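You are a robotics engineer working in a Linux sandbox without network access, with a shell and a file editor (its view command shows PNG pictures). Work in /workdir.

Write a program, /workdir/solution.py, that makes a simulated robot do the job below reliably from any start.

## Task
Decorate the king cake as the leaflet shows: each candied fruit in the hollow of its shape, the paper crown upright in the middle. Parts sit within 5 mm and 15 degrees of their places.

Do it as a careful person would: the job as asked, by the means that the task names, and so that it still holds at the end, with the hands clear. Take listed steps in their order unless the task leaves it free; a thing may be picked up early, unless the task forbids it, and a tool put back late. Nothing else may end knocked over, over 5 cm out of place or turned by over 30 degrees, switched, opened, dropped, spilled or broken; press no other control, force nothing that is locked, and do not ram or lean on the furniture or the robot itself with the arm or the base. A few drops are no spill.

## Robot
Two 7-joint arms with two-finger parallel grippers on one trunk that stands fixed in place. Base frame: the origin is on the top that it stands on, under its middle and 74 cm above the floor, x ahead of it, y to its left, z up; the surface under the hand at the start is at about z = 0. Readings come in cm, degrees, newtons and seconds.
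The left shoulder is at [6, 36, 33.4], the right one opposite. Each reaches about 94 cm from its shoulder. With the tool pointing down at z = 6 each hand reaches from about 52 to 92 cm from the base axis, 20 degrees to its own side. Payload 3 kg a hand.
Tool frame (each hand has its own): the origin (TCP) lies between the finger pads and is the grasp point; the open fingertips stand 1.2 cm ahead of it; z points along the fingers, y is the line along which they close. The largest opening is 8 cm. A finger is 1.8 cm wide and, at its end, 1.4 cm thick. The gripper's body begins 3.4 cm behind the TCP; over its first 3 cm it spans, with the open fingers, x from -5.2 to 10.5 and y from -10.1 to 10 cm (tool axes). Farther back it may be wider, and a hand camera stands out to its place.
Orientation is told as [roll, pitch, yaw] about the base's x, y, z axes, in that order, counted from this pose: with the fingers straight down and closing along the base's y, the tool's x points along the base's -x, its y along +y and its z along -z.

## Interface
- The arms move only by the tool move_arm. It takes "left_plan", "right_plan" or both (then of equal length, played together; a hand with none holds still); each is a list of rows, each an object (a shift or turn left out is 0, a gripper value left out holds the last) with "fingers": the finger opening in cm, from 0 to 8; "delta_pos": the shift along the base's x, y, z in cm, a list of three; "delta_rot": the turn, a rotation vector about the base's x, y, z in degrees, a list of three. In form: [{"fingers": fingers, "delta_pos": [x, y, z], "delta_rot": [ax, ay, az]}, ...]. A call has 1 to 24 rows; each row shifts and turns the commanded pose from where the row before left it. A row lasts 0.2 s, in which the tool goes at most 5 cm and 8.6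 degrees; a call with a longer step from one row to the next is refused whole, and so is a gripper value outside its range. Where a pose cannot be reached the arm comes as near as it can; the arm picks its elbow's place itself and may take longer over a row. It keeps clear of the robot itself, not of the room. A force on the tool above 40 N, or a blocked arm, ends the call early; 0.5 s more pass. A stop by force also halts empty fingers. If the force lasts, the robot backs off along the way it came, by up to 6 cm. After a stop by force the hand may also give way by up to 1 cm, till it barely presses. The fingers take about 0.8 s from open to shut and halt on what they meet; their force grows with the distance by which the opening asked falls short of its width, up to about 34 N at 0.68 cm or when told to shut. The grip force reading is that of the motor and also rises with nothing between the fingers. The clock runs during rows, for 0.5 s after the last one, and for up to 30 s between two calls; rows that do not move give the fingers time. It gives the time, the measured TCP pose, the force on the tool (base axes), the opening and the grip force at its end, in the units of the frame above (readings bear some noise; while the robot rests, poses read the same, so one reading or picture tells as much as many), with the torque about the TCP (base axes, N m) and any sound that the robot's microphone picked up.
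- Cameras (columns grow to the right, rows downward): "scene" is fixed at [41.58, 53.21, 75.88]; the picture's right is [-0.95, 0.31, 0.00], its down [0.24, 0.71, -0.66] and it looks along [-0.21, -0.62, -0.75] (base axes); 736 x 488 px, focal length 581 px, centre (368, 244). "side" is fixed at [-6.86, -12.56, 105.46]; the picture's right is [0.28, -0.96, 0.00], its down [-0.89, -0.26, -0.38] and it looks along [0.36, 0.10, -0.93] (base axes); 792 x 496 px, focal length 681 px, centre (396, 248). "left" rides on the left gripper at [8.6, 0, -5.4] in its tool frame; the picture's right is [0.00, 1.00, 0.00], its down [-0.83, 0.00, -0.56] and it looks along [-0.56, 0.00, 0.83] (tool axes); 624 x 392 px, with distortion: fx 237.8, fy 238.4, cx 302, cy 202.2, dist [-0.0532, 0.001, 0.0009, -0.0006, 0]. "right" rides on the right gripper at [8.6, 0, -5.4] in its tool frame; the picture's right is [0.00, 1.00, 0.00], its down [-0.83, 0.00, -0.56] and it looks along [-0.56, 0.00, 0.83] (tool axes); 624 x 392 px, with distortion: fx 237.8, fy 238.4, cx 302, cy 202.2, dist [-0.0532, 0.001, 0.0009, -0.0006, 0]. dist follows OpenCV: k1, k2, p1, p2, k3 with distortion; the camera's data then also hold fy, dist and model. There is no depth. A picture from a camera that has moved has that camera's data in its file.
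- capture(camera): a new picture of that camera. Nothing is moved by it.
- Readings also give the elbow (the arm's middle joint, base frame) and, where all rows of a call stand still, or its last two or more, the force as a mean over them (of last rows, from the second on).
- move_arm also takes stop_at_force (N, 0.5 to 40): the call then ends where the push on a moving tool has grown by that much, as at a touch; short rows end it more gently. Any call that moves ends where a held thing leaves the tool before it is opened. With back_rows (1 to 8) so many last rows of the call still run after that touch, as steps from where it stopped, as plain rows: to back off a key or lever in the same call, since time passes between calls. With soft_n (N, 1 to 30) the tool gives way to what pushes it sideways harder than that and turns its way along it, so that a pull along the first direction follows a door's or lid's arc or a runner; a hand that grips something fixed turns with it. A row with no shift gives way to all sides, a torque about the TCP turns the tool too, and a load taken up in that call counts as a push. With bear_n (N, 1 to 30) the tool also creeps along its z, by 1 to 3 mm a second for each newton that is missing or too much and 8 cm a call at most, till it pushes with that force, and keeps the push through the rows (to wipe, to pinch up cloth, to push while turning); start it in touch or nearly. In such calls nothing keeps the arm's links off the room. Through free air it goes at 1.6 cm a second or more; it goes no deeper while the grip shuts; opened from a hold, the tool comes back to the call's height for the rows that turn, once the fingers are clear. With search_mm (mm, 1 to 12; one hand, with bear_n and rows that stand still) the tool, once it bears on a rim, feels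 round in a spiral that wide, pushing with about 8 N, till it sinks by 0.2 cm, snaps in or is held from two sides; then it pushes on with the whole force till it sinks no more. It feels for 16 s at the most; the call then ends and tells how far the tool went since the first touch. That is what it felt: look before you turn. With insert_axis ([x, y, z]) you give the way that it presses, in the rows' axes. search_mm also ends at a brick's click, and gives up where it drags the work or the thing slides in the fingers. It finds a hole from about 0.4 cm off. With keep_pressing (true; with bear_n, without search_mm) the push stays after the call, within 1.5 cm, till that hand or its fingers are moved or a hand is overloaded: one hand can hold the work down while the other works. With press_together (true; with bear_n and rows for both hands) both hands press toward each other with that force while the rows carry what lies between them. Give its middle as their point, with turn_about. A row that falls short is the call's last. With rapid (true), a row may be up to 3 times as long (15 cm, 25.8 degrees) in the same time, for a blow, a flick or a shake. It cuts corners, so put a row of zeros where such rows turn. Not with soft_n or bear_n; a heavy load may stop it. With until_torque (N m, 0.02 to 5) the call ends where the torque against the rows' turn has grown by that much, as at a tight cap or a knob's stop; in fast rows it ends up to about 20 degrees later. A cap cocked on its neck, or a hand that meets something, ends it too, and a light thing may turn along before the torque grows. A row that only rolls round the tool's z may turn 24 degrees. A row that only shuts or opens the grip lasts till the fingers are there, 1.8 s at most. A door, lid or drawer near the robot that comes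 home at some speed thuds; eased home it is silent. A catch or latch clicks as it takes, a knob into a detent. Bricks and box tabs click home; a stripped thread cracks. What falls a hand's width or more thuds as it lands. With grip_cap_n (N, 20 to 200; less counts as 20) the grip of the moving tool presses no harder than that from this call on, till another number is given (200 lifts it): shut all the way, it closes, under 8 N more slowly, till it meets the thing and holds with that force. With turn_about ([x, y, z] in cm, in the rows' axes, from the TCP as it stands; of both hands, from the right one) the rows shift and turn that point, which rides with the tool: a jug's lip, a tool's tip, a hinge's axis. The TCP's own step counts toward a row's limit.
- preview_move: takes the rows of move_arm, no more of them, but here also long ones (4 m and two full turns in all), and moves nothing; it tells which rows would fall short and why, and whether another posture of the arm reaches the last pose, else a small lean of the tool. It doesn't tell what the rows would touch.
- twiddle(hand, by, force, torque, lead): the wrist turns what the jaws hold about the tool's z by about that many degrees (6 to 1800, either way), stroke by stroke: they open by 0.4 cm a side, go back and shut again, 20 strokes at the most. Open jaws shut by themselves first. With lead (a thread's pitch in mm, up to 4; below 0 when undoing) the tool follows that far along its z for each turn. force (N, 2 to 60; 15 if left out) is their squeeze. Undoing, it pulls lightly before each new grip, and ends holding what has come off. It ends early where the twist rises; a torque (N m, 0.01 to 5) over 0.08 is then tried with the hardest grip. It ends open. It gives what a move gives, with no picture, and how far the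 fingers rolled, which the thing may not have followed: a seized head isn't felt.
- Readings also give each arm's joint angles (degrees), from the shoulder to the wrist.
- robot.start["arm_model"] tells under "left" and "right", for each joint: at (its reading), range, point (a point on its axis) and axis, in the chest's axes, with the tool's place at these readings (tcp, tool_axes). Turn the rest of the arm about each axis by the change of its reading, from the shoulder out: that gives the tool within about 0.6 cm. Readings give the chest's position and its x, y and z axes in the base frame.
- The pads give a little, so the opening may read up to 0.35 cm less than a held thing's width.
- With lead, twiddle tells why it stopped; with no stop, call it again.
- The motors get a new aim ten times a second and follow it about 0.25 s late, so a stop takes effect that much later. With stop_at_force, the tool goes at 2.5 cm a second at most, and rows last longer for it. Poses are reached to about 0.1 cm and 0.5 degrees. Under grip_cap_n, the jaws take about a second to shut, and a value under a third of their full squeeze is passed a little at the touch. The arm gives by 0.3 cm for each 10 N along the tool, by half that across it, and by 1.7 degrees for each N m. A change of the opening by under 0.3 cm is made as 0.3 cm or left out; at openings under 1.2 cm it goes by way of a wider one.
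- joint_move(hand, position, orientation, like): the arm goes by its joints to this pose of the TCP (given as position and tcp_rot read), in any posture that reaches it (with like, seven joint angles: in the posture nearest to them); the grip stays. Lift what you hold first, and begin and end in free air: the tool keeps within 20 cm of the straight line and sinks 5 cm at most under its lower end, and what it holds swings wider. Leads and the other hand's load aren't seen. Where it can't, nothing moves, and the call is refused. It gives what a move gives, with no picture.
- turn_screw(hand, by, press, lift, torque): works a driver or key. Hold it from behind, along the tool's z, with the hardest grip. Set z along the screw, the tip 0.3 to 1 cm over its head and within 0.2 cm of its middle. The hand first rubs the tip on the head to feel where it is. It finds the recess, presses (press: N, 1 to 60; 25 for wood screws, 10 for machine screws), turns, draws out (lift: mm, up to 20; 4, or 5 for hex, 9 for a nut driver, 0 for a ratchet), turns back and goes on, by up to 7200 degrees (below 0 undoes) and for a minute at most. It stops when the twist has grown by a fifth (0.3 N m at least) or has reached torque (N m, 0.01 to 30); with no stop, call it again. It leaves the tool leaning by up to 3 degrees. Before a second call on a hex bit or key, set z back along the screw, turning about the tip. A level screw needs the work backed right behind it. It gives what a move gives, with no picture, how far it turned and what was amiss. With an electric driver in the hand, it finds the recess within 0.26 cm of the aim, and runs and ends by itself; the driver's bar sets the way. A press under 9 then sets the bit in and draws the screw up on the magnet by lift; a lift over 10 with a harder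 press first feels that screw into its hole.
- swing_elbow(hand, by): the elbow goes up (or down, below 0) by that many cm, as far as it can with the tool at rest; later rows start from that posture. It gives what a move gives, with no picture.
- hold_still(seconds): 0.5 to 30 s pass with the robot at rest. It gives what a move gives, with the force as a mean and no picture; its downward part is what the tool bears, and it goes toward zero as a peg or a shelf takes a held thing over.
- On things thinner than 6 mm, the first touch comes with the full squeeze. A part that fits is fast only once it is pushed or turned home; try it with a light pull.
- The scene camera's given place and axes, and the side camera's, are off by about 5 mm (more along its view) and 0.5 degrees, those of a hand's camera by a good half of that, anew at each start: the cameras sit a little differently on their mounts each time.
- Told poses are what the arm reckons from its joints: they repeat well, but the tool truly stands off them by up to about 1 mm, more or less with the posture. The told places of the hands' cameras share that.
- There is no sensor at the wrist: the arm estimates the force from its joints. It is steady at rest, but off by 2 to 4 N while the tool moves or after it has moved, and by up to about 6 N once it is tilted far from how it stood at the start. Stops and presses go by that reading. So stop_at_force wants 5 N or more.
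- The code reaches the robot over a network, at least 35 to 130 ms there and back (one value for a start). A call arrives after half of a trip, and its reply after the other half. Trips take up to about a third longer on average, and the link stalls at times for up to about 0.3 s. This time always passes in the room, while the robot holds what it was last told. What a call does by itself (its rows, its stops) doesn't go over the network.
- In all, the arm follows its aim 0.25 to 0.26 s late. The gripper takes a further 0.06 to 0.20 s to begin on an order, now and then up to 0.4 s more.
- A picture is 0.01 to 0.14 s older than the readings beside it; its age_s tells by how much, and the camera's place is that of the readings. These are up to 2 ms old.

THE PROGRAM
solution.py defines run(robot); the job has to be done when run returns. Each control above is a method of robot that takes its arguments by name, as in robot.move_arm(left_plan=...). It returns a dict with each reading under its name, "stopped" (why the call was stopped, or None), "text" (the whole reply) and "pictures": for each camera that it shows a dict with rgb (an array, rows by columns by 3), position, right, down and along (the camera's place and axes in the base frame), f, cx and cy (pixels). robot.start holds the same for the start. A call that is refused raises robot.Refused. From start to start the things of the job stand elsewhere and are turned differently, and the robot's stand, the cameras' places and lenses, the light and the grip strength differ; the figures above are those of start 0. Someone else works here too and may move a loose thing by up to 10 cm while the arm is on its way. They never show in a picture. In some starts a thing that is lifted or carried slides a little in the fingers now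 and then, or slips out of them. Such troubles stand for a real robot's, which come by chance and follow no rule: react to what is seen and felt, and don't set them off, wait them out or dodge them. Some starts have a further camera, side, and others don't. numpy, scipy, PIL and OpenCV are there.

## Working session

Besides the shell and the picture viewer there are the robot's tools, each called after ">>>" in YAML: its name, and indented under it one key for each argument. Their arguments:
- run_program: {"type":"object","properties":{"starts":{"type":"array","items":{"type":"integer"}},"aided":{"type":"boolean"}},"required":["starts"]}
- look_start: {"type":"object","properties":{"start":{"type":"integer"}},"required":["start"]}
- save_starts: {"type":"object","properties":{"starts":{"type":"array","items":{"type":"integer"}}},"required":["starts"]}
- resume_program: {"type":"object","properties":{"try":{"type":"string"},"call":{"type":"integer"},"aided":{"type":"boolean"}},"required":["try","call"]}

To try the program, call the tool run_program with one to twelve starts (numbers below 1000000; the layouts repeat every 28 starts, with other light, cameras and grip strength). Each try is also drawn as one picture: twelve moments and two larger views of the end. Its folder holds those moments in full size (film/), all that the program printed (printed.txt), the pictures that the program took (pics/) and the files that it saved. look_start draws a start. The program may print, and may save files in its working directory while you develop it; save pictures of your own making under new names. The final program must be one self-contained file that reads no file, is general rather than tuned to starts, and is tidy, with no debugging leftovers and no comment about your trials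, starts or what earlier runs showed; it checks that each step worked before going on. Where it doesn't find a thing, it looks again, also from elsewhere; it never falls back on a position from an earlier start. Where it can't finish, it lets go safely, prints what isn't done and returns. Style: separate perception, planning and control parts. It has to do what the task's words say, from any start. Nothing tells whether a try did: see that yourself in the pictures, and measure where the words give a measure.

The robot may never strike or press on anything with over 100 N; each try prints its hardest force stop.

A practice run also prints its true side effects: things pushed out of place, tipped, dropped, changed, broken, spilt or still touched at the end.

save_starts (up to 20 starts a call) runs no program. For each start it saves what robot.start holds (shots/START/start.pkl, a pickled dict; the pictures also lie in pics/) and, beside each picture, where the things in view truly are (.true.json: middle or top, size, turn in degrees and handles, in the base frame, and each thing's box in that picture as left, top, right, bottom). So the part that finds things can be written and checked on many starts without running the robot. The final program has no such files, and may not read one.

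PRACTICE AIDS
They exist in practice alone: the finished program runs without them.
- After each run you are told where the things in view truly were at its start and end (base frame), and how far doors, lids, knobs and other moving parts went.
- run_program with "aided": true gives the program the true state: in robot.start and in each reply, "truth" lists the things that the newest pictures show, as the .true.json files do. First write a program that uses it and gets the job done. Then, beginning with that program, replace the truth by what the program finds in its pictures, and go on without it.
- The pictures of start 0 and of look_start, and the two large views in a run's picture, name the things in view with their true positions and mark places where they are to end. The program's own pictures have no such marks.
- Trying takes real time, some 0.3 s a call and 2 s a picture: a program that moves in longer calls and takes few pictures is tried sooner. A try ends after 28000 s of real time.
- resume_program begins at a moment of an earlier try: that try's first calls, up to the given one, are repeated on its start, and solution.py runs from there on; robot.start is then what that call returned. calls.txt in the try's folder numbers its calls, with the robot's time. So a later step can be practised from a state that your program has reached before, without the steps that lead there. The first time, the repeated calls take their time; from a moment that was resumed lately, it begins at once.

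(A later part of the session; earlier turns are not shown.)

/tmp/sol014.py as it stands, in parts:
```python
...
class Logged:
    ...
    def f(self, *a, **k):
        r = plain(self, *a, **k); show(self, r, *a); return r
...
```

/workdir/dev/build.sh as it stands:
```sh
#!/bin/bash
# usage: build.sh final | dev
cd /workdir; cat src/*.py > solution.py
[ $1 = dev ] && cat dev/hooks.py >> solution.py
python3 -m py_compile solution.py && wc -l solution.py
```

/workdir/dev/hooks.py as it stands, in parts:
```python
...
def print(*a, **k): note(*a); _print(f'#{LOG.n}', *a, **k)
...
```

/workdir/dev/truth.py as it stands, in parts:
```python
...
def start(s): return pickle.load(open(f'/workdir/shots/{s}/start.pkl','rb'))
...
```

```bash
cd /workdir && dev/build.sh final; cat runs/041_start213/out.txt
```

```text
2038 solution.py
2.0 2.00/0(1.9) 2.00/0(1.1) 2.00/0(1.1)
2.0 2.00/0(1.2) 2.00/0(1.1) 2.00/0(1.1)
2.0 2.00/0(1.2) 2.00/0(1.1) 2.00/0(1.1)
2.0 2.00/0(1.2) 2.00/0(1.1) 2.00/0(1.1)
1.95 2.00/0(1.2) 2.00/0(1.1) 2.00/0(1.1)
1.95 2.00/0(1.0) 2.00/0(1.1) 2.00/0(1.1)
1.95 2.00/0(1.2) 2.00/0(1.2) 2.00/0(1.0)
1.95 2.00/0(1.0) 2.00/0(1.1) 2.00/0(1.1)
1.9 1.89/0(1.2) 1.89/1(1.1) 1.89/0(1.1)
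1.9 1.89/0(1.2) 1.89/0(1.1) 1.89/0(1.1)
1.9 1.89/0(1.2) 1.89/0(1.1) 1.89/0(1.1)
1.9 1.89/0(1.0) 1.89/0(1.1) 1.89/0(1.1)
1.85 1.81/2(1.0) 1.81/1(1.1) 1.81/1(1.1)
1.85 1.85/1(1.2) 1.85/1(1.1) 1.85/0(1.1)
1.85 1.89/0(5.6) 1.89/1(1.1) 1.89/1(1.1)
1.85 1.89/0(5.6) 1.89/0(1.1) 1.89/0(1.1)
1.8 1.81/1(1.3) 1.81/1(1.0) 1.81/1(1.2)
1.8 1.70/5(1.4) 1.70/5(1.1) 1.70/6(1.1)
1.8 1.70/5(1.4) 1.70/5(1.1) 1.70/5(1.1)
1.8 1.70/5(1.5) 1.70/5(1.0) 1.70/6(1.1)
1.74 1.78/2(1.3) 1.78/2(1.1) 1.78/2(1.1)
1.74 1.70/6(1.4) 1.70/5(1.1) 1.70/6(1.1)
1.74 1.78/2(1.2) 1.78/3(1.1) 1.78/3(1.2)
1.74 1.70/0(2.0) 1.70/0(1.1) 1.70/0(1.1)
```

```bash
cd /workdir && cat > dev/gexp5.py <<'E'
import random, collections, pickle
def run(robot):
    h=min(('left','right'),key=lambda h:robot.start[h+'_position'][2]); t=[robot.start['time_s']]; R=random.Random(1)
    def rd(r):
        dt=r['time_s']-t[0]; t[0]=r['time_s']
        return (r[h+'_opening'],r[h+'_grip_force'],round(dt,1),bool(r['stopped']))
    def call(rows,**kw): return rd(robot.move_arm(**{h+'_plan':rows},**kw))
    W=round(robot.start[h+'_opening']-1.3,1); f=open('out.txt','w'); LOG={}
    for name,n,rows,kw in TESTS:
        o=LOG[name]=[]
        for k in range(n):
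            call([{'fingers':round(W+R.uniform(1.0,1.4),2)}])
            o.append((call(rows,**kw),rd(robot.hold_still(seconds=0.5))))
        hard=[x for x in o if max(x[0][1],x[1][1])>LIM or x[0][3] or x[1][3]]
        rest=[x for x in o if x not in hard]; bump=[x for x in rest if x[0][1]>x[1][1]+3]
        med=lambda v: sorted(v)[len(v)//2] if v else None
        print(name,'hard',len(hard),'bump',len(bump),'of',n,'| soft o',med([x[1][0] for x in rest]),'F',med([x[1][1] for x in rest]),'dt',med([x[0][2] for x in rest]),'|',' '.join('%.2f/%.0f(%.1f)>%.2f/%.0f'%(*x[0][:3],*x[1][:2]) for x in hard[:3]),file=f,flush=True)
    call([{'fingers':W+1.3}]); pickle.dump(LOG,open('log2.pkl','wb'))
LIM=19
F=lambda w:[{'fingers':w}]
E
cp dev/gexp5.py solution.py; cat >> solution.py <<'E'
TESTS=[('%s %.2f'%(name,w),14,F(w),kw) for w in (1.42,1.39,1.36,1.33,1.30,1.27,1.24) for name,kw in (('plain',{}),('soft ',dict(soft_n=20)),('stop ',dict(stop_at_force=30)))]
E
```

```text
(no output)
```

>>> resume_program:
  try: "038_start213"
  call: 152

```text
start 213: the program ran to its end; ended at 1226 s after 883 calls; force stops 0; side effects: none; picture: runs/042_start213/film.png
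truly, at the start (base frame, cm): candied orange middle [16.8, 24.7, 1.2], turned 22.0 degrees; candied cherry middle [29.6, -30.6, 1.4], turned -14.0 degrees; candied pumpkin strip middle [23.1, 18.7, 1.1], turned 13.0 degrees; candied fig middle [41.1, -24.2, 1.8], turned -24.0 degrees; candied orange middle [35.3, -30.7, 1.2], turned 21.0 degrees; candied cherry middle [27.9, 25.7, 1.4], turned 24.0 degrees; candied pumpkin strip middle [29.4, -23.9, 1.1], turned 24.0 degrees; candied fig middle [16.8, 18.3, 1.8], turned -11.0 degrees; candied orange middle [28.6, 19.0, 1.2], turned -11.0 degrees; candied cherry middle [22.4, 25.0, 1.4], turned 3.0 degrees; candied pumpkin strip middle [41.2, -30.6, 1.1], turned -22.0 degrees; candied fig middle [35.4, -23.9, 1.8], turned 17.0 degrees; paper crown middle [49.6, -41.7, 2.0], turned -176.0 degrees; leaflet middle [62.0, 1.4, 13.3], turned -88.0 degrees; fruit dish middle [35.2, -27.3, 0.6], turned -89.0 degrees; king cake middle [33.7, -3.0, 2.8], turned -90.0 degrees
truly, at the end (base frame, cm): candied orange middle [37.8, -10.1, 5.6], turned 128.0 degrees; candied cherry middle [29.6, -30.6, 1.4], turned -14.0 degrees; candied pumpkin strip middle [23.1, 18.7, 1.1], turned 13.0 degrees; candied fig middle [41.1, -24.2, 1.8], turned -24.0 degrees; candied orange middle [37.9, 4.1, 5.6], turned 62.0 degrees; candied cherry middle [27.9, 25.7, 1.4], turned 24.0 degrees; candied pumpkin strip middle [29.4, -23.9, 1.1], turned 24.0 degrees; candied fig middle [38.5, 27.0, 1.4], turned 19.0 degrees; candied orange middle [25.6, -3.0, 5.6], turned 1.0 degrees; candied cherry middle [22.4, 25.0, 1.4], turned 3.0 degrees; candied pumpkin strip middle [40.9, -30.5, 1.1], turned -23.0 degrees; candied fig middle [35.4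, -23.9, 1.8], turned 17.0 degrees; paper crown middle [49.6, -41.7, 2.0], turned -176.0 degrees; fruit dish middle [35.2, -27.3, 0.6], turned -89.0 degrees; king cake middle [33.7, -3.0, 2.8], turned -90.0 degrees; cinnamon shaker middle [34.7, 50.5, 4.1], turned -90.0 degrees
```

```bash
cd /workdir && dev/build.sh final; cat runs/042_start213/out.txt
```

```text
2038 solution.py
plain 1.42 hard 0 bump 0 of 14 | soft o 1.44 F 0.0 dt 1.0 | 
soft  1.42 hard 0 bump 0 of 14 | soft o 1.44 F 0.1 dt 1.0 | 
stop  1.42 hard 0 bump 0 of 14 | soft o 1.44 F 0.1 dt 1.0 | 
plain 1.39 hard 7 bump 0 of 14 | soft o 1.44 F 2.7 dt 1.0 | 1.41/32(1.0)>1.37/32 1.37/33(1.0)>1.37/32 1.37/32(1.0)>1.37/32
soft  1.39 hard 7 bump 0 of 14 | soft o 1.44 F 2.6 dt 1.0 | 1.37/32(1.6)>1.37/32 1.37/32(1.0)>1.37/32 1.37/32(1.0)>1.37/32
stop  1.39 hard 7 bump 0 of 14 | soft o 1.44 F 2.6 dt 1.0 | 1.37/32(1.0)>1.37/32 1.37/32(1.0)>1.37/32 1.37/32(1.3)>1.37/32
plain 1.36 hard 3 bump 0 of 14 | soft o 1.44 F 3.4 dt 1.0 | 1.41/14(1.0)>1.37/35 1.37/36(2.0)>1.37/35 1.37/35(1.7)>1.37/35
soft  1.36 hard 0 bump 0 of 14 | soft o 1.44 F 3.4 dt 1.0 | 
stop  1.36 hard 0 bump 0 of 14 | soft o 1.44 F 3.6 dt 1.0 | 
plain 1.33 hard 0 bump 5 of 14 | soft o 1.41 F 7.5 dt 1.7 | 
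soft  1.33 hard 0 bump 4 of 14 | soft o 1.41 F 7.2 dt 1.7 | 
stop  1.33 hard 0 bump 7 of 14 | soft o 1.41 F 7.1 dt 1.5 | 
plain 1.30 hard 0 bump 0 of 14 | soft o 1.41 F 10.1 dt 1.2 | 
soft  1.30 hard 0 bump 0 of 14 | soft o 1.41 F 10.0 dt 1.2 | 
stop  1.30 hard 0 bump 0 of 14 | soft o 1.41 F 10.1 dt 1.2 | 
plain 1.27 hard 0 bump 0 of 14 | soft o 1.41 F 10.0 dt 1.2 | 
soft  1.27 hard 0 bump 0 of 14 | soft o 1.41 F 9.8 dt 1.2 | 
stop  1.27 hard 0 bump 0 of 14 | soft o 1.41 F 10.0 dt 1.2 | 
plain 1.24 hard 0 bump 0 of 14 | soft o 1.41 F 10.3 dt 1.0 | 
soft  1.24 hard 0 bump 0 of 14 | soft o 1.41 F 10.2 dt 1.0 | 
stop  1.24 hard 0 bump 0 of 14 | soft o 1.41 F 10.4 dt 1.0 | 
```

```bash
cd /workdir && ls && ls dev && wc -l src/*.py solution.py && diff -q solution.py dev/solution_038.py; ls tries 2>/dev/null | tail -20
```

```text
__pycache__
dev
pics
runs
shots
solution.py
src
start0
__pycache__
body.py
build.sh
calib.py
cam.py
cases.py
data.py
dbg1.py
dbg2.py
dbg3.py
dbg4.py
dbg5.py
e1.py
e2.py
e3.py
e4.py
e5.py
e6.py
e7.py
e8.py
e9.py
ed.py
f1.txt
f2.txt
feas.py
figs.py
gexp.py
gexp2.py
gexp3.py
gexp4.py
gexp5.py
grips.py
gx.py
hooks.py
jexp.py
kin.py
lib.py
m1.png
m2.png
mont.py
notes.py
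plain.py
probe.py
refusals.py
replay.py
replay2.py
resume.py
scores.py
shape.pkl
shape.py
shape2.pkl
shape2.py
showlog.py
solution_038.py
state.py
summ.py
t.png
tile.py
top.py
tr.py
truth.py
xp.py
z.png
   280 src/a_common.py
   543 src/b_perception.py
   682 src/c_planning.py
   124 src/d_control.py
   409 src/e_job.py
  2038 solution.py
  4076 total
```

```bash
cd /workdir && cat src/a_common.py && cat src/d_control.py
```

```text
"""Decorate the king cake: twelve candied fruits into their hollows, then the paper crown.

Parts: the things of the job, perception, planning, control, and the job that joins them.
Lengths are in cm, forces in N, angles in radians unless a name says degrees.
"""
import itertools
from contextlib import suppress
from copy import copy
from dataclasses import dataclass, field, replace

import cv2
import numpy as np
from scipy import ndimage
from scipy.optimize import least_squares, linear_sum_assignment
from scipy.sparse.csgraph import dijkstra
from scipy.spatial.transform import Rotation

# ======================================================================================
# The things of the job
# ======================================================================================

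HANDS = ("left", "right")
UP = np.array([0.0, 0.0, 1.0])
TOOL_DOWN = np.diag([-1.0, 1.0, -1.0])
FINGERTIP = 1.2           # how far the fingertips stand ahead of the TCP
FINGER_HALF_WIDTH = 0.9


def turn_z(angle):
    return Rotation.from_euler("z", angle).as_matrix()


def turn_y(angle):
    return Rotation.from_euler("y", angle).as_matrix()


def turn_x(angle):
    return Rotation.from_euler("x", angle).as_matrix()


def turns_between(rot_from, rot_to):
    """Rotation vectors that lead from one orientation to another."""
    return Rotation.from_matrix(rot_to @ np.swapaxes(rot_from, -1, -2)).as_rotvec()


def heading(angle):
    """The level unit vectors at the given angles."""
    angle = np.asarray(angle, float)
    return np.stack([np.cos(angle), np.sin(angle), np.zeros_like(angle)], -1)


def wrap(angle, period=2 * np.pi):
    return (angle + period / 2) % period - period / 2


def other_hand(hand):
    return HANDS[1 - HANDS.index(hand)]


def tool_pose(reply, hand):
    """The TCP and the tool's orientation, as a reply of the robot tells them."""
    turn = Rotation.from_euler("xyz", reply[f"{hand}_tcp_rot"], degrees=True)
    return np.array(reply[f"{hand}_position"], float), turn.as_matrix() @ TOOL_DOWN


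def oval(length, width, squareness=2.0, count=32):
    """Points round a level oval; it is an ellipse at a squareness of 2."""
    circle = heading(np.linspace(0, 2 * np.pi, count, endpoint=False))
    return circle / np.linalg.norm(circle, squareness, axis=1, keepdims=True) * [length / 2, width / 2, 0]


def layered(length, width, layers, squareness=2.0):
    """Points on a stack of ovals, each given as (height, share of the full size)."""
    return np.vstack([oval(length, width, squareness) * share + z * UP for z, share in layers])


def bevelled_bar(length, width, height, bevel):
    half = np.array([length, width, height]) / 2
    corners = np.array(list(itertools.product((-1, 1), repeat=3)))
    faces = [corners * (half - bevel * (1 - axis)) for axis in np.eye(3)]
    return np.vstack(faces) + height / 2 * UP


def crown_wall(radii, band, height):
    """The flat pieces of a crown's wall, two to each spike."""
    corners = [[heading(i * np.pi / CROWN_SPIKES) * radius + z * UP for radius in radii for z in (0, top)]
               for i, top in enumerate([band, height] * CROWN_SPIKES)]
    return tuple(np.array(corners[i - 1] + corners[i]) for i in range(len(corners)))


@dataclass(frozen=True)
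class Colour:
    """Ranges of hue (degrees, red at 0), saturation and brightness."""
    hue: tuple
    saturation: tuple
    brightness: tuple = (-10, 300)
    gloom: float = 25.0     # the brightness under which it can't be told from other colours
    sheen: "Colour" = None  # how it may look where it mirrors the light

    def match(self, rgb):
        """From 0 to 1, how well each pixel of a picture fits."""
        hue, saturation, brightness = cv2.split(cv2.cvtColor(np.maximum(rgb, 0), cv2.COLOR_RGB2HSV))
        fit = 1.0
        for value, (low, high), soft in ((wrap(hue, 360), self.hue, 6), (saturation, self.saturation, 0.12),
                                         (brightness, self.brightness, 20)):
            fit = fit * np.clip(np.minimum(value - low, high - value) / soft + 0.5, 0, 1)
        return fit

    def may_match(self, rgb):
        fit = np.maximum(self.match(rgb), np.clip((self.gloom - rgb.max(-1)) / 15, 0, 1))
        return np.maximum(fit, self.sheen.match(rgb)) if self.sheen else fit


@dataclass(frozen=True, eq=False)
class Kind:
    """A kind of part. Its frame lies in the middle of its foot, x along its length."""
    name: str
    length: float
    width: float
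    height: float
    grip_level: float      # height of the fingertips over its foot while it is held
    bite: float            # how far under its width the fingers shut: enough to hold it, too little to spoil it
    colour: Colour
    pieces: tuple          # sets of points whose hulls make up its shape
    hollow: tuple = ()     # length, width and squareness of its hollow in the cake
    period: float = 0.0    # the least turn after which it looks the same; 0 if it always does

    @property
    def is_round(self):
        return self.length == self.width


CROWN_SPIKES = 8
ORANGE = Kind("orange", 3.7, 2.0, 1.5, 0.4, 0.34, Colour((11, 39), (0.62, 2)),
              (layered(3.64, 1.92, [(0, 0.66), (0.25, 0.97), (0.55, 1), (0.9, 0.94), (1.25, 0.73), (1.5, 0.33)], 1.8),),
              (4.75, 2.5, 2.1), np.pi)
STRIP = Kind("pumpkin strip", 3.7, 1.4, 1.4, 0.5, 0.18, Colour((65, 140), (0.28, 2)),
             (bevelled_bar(3.57, 1.35, 1.36, 0.16),), (4.83, 1.9, 4.6), np.pi)
FIG = Kind("fig", 2.8, 2.8, 2.8, 0.45, 0.43,
           Colour((-50, 9), (0.18, 0.66), (-10, 170), 45, Colour((-200, 200), (-1, 0.36), (-10, 90))),
           (layered(2.74, 2.74, [(0, 0.51), (0.3, 0.92), (0.7, 1), (1.1, 0.99), (1.5, 0.8), (2.8, 0.04)]),),
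           (3.3, 3.3, 2.3))
CHERRY = Kind("cherry", 2.1, 2.1, 1.9, 0.45, 0.36, Colour((-12, 10), (0.6, 2)),
              (layered(1.97, 1.97, [(0, 0.6), (0.25, 0.82), (0.6, 0.99), (0.95, 1), (1.3, 0.97), (1.65, 0.76),
                                    (1.87, 0.22)]),), (2.6, 2.6, 2.4))
CROWN = Kind("paper crown", 5.6, 5.6, 4.0, 2.7, 0.28, Colour((17, 52), (0.68, 2)),
             crown_wall((2.68, 2.8), 2.93, 4.12), period=2 * np.pi / CROWN_SPIKES)
CROWN_CORE = replace(CROWN, length=0.1, width=0.1, height=3.1, grip_level=2.0)  # what fingers that fill it stand round

FRUITS = (ORANGE, STRIP, FIG, CHERRY)
LEAFLET_STEPS = (*FRUITS, CROWN)
HOLLOW_KINDS = (STRIP, FIG, ORANGE, CHERRY) * 3     # anticlockwise, evenly spaced
HOLLOW_RING = 8.2
HOLLOW_FLOOR = 4.8
HOLLOW_RIM = 5.16
CAKE_TOP = 5.6
CAKE_HALF_WIDTH = 4.2
CAKE_ROUNDING = 2.75
PLATE_RADIUS = 13.6
PLATE_TOP = 0.4
DISH_SIZE = (21.0, 16.0)
DISH_FLOOR = 0.4
DISH_RIM = 1.2
LEAFLET_WIDTH = 42.0
LEAFLET_HEIGHT = 26.5
LEAFLET_LEAN = np.radians(26.5)
LEAFLET_DEPTH = 19.5
CLUTTER_FRONT = 16.0    # x from which on other things may stand
PLACE_TOLERANCE = 0.4
TURN_TOLERANCE = np.radians(11)


@dataclass(eq=False)
class Part:
    """A fruit or the crown, or a seat where one is to go."""
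    kind: Kind
    foot: np.ndarray
    rot: np.ndarray
    doubt: float = np.inf    # how far off its measured place may be

    @property
    def yaw(self):
        return np.arctan2(self.rot[1, 0], self.rot[0, 0])

    @property
    def middle(self):
        return self.foot + self.rot[:, 2] * self.kind.height / 2

    def pieces(self):
        return [self.foot + piece @ self.rot.T for piece in self.kind.pieces]

    def points(self):
        return np.vstack(self.pieces())

    def misfit(self, other):
        """How far it lies from the other's place, and how far it is turned or tilted from it."""
        turn = 0.0 if self.kind.is_round else abs(wrap(self.yaw - other.yaw, np.pi))
        tilt = np.arccos(np.clip(self.rot[:, 2] @ other.rot[:, 2], -1, 1))
        return np.linalg.norm(self.middle - other.middle), max(turn, tilt)

    def sits_in(self, seat):
        shift, turn = self.misfit(seat)
        return self.kind is seat.kind and shift < PLACE_TOLERANCE and turn < TURN_TOLERANCE


@dataclass(eq=False)
class Flat:
    """The level pose of something that stands on the table."""
    xy: np.ndarray
    yaw: float

    def to_base(self, local):
        return np.asarray(local, float) @ turn_z(self.yaw).T + np.append(self.xy, 0)

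    def to_local(self, points):
        return (np.asarray(points, float) - np.append(self.xy, 0)) @ turn_z(self.yaw)


def cake_seats(cake):
    """The twelve seats of the fruits and, last, that of the crown."""
    angles = np.arange(len(HOLLOW_KINDS)) * 2 * np.pi / len(HOLLOW_KINDS)
    seats = [Part(kind, cake.to_base(heading(a) * HOLLOW_RING + HOLLOW_FLOOR * UP), turn_z(cake.yaw + a))
             for kind, a in zip(HOLLOW_KINDS, angles)]
    return seats + [Part(CROWN, cake.to_base(PLATE_TOP * UP), turn_z(cake.yaw))]


@dataclass
class Scene:
    """What is known of the table and of all that stands on it."""
    cake: Flat = None
    seats: list = field(default_factory=list)
    dishes: list = field(default_factory=list)
    parts: list = field(default_factory=list)
    leaflets: list = field(default_factory=list)  # the middle of each one's front edge; x leads behind it
    far_edge: float = np.inf                      # x of the wall ahead
    right_edge: float = -np.inf                   # y of the wall on the right
    left_edge: float = np.inf                     # y from which on other things stand on the table

    def put_cake(self, cake):
        """Takes a new pose of the cake; its seats and what lies on it go along."""
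        if self.cake is None:
            self.seats = cake_seats(cake)
        else:
            for part in self.seats + [part for part in self.parts if self.is_on_cake(part.foot)]:
                part.foot = cake.to_base(self.cake.to_local(part.foot))
                part.rot = turn_z(cake.yaw - self.cake.yaw) @ part.rot
        self.cake = cake

    def is_on_cake(self, point):
        return np.linalg.norm(point[:2] - self.cake.xy) < HOLLOW_RING + CAKE_HALF_WIDTH

    def rests_on_cake(self, part):
        return self.is_on_cake(part.foot) and part.foot[2] < self.level_under(part.foot) + 0.9

    def is_on_table(self, point):
        return -5 < point[0] < self.far_edge and self.right_edge < point[1] < self.left_edge - 2

    def dish_under(self, point):
        return next((dish for dish in self.dishes
                     if np.all(np.abs(dish.to_local(point)[:2]) < np.array(DISH_SIZE) / 2)), None)

    def level_under(self, point):
        """The height at which a part would rest there."""
        from_middle = np.linalg.norm(point[:2] - self.cake.xy)
        if abs(from_middle - HOLLOW_RING) < CAKE_HALF_WIDTH - 1:
            in_hollow = any(np.linalg.norm(seat.foot[:2] - point[:2]) < 0.8 for seat in self.seats)
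            return HOLLOW_FLOOR if in_hollow else CAKE_TOP
        if from_middle < PLATE_RADIUS:
            return PLATE_TOP
        return DISH_FLOOR if self.dish_under(point) else 0.0

    def empty_seats(self, kind):
        return [seat for seat in self.seats
                if seat.kind is kind and not any(part.sits_in(seat) for part in self.parts)]

    def is_seated(self, part):
        return any(part.sits_in(seat) for seat in self.seats)

    def loose_parts(self, kind):
        return [part for part in self.parts if part.kind is kind and not self.is_seated(part)]


# ======================================================================================
# Control
# ======================================================================================

ROWS_PER_CALL = 24
TOUCH_FORCE = 7.0
LEAST_SQUEEZE = 1.0
DEEPER_BITES = (0.0, 0.15, 0.3)


class Mishap(Exception):
    """A step did not work as planned."""


class Blocked(Mishap):
    """A move did not get to its end."""


class Declined(Blocked):
    """The robot refused a move, and nothing has moved."""


class Slipped(Mishap):
    """The fingers have lost their part."""


def plan_rows(pose, points, rot, step):
    """Rows that lead from a pose straight through the points, turning on the way to the first."""
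    position, turn, rows = pose[0], np.degrees(turns_between(pose[1], rot)), []
    for point in points:
        count = int(np.ceil(max(np.linalg.norm(point - position) / step, np.linalg.norm(turn) / 6, 0.01)))
        rows += [{"delta_pos": ((point - position) / count).tolist(), "delta_rot": (turn / count).tolist()}] * count
        position, turn = point, np.zeros(3)
    return rows


class Hands:
    """Moves the arms, works the fingers and keeps the latest readings."""

    def __init__(self, robot):
        self.robot, self.reply = robot, robot.start
        self.aims = {hand: self.pose(hand) for hand in HANDS}

    def pose(self, hand):
        return tool_pose(self.reply, hand)

    def posture(self, hand):
        return np.radians(self.reply[f"{hand}_joint angles"])

    def opening(self, hand):
        return self.reply[f"{hand}_opening"]

    def squeeze(self, hand):
        return self.reply[f"{hand}_grip_force"]

    def is_holding(self, hand):
        """Whether the fingers squeeze something. A weak reading is confirmed by a second one at rest."""
        if self.squeeze(hand) <= LEAST_SQUEEZE / 2:
            self.call("hold_still", seconds=0.7)
        return self.squeeze(hand) > LEAST_SQUEEZE / 2

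    def picture(self, camera):
        return self.robot.capture(camera=camera)["pictures"][camera]

    def move(self, hand, points, rot=None, step=2.5, feel=False):
        """Leads the TCP straight through the points; the turn is made on the way to the first."""
        rot = self.aims[hand][1] if rot is None else rot
        guard = {"stop_at_force": TOUCH_FORCE} if feel else {}

        def drive():
            rows = plan_rows(self.aims[hand], points, rot, step)
            for first in range(0, len(rows), ROWS_PER_CALL):
                self.call("move_arm", **{f"{hand}_plan": rows[first:first + ROWS_PER_CALL]}, **guard)
                if self.reply["stopped"]:
                    break

        self.arrive(hand, points[-1], rot, drive)

    def joint_move(self, hand, position, rot, posture):
        orientation = Rotation.from_matrix(rot @ TOOL_DOWN).as_euler("xyz", degrees=True)
        self.arrive(hand, position, rot, lambda: self.call(
            "joint_move", hand=hand, position=position.tolist(), orientation=orientation.tolist(),
            like=np.degrees(posture).tolist()))

    def arrive(self, hand, position, rot, drive):
        """Drives to a pose and checks it. Where a loss is told but the fingers still hold, it drives on."""
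        for _ in range(4):
            drive()
            there, there_rot = self.pose(hand)
            miss = np.linalg.norm(there - position) + 8 * np.linalg.norm(turns_between(there_rot, rot))
            stopped = self.reply["stopped"]
            self.aims[hand] = (position, rot) if miss < 0.4 and not stopped else (there, there_rot)
            if "left the tool" not in (stopped or ""):
                break
            if not self.is_holding(hand):
                raise Slipped(f"the {hand} hand has lost its part")
        if miss > (0.4 if stopped else 1.0):
            raise Blocked(f"the {hand} hand did not get there: {stopped or 'it fell short'}")

    def set_fingers(self, hand, opening):
        """Orders an opening, and once more if a stop has halted the empty fingers."""
        for _ in range(2):
            if abs(self.opening(hand) - opening) > 0.05:
                self.call("move_arm", **{f"{hand}_plan": [{"fingers": round(float(opening), 2)}]})
            if not self.reply["stopped"] or self.is_holding(hand):
                return

    def grip_gently(self, hand, kind, span):
        """Shuts the fingers just under the span, a little tighter at each try, till they hold the part."""
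        wide = self.opening(hand)
        for deeper in DEEPER_BITES:
            self.set_fingers(hand, span - kind.bite - deeper)
            if self.squeeze(hand) > LEAST_SQUEEZE:
                return
            self.set_fingers(hand, wide)
        raise Mishap("the fingers met nothing")

    def call(self, control, **arguments):
        try:
            self.reply = getattr(self.robot, control)(**arguments)
        except self.robot.Refused as refusal:
            raise Declined(f"{control} was refused: {refusal}") from refusal
```

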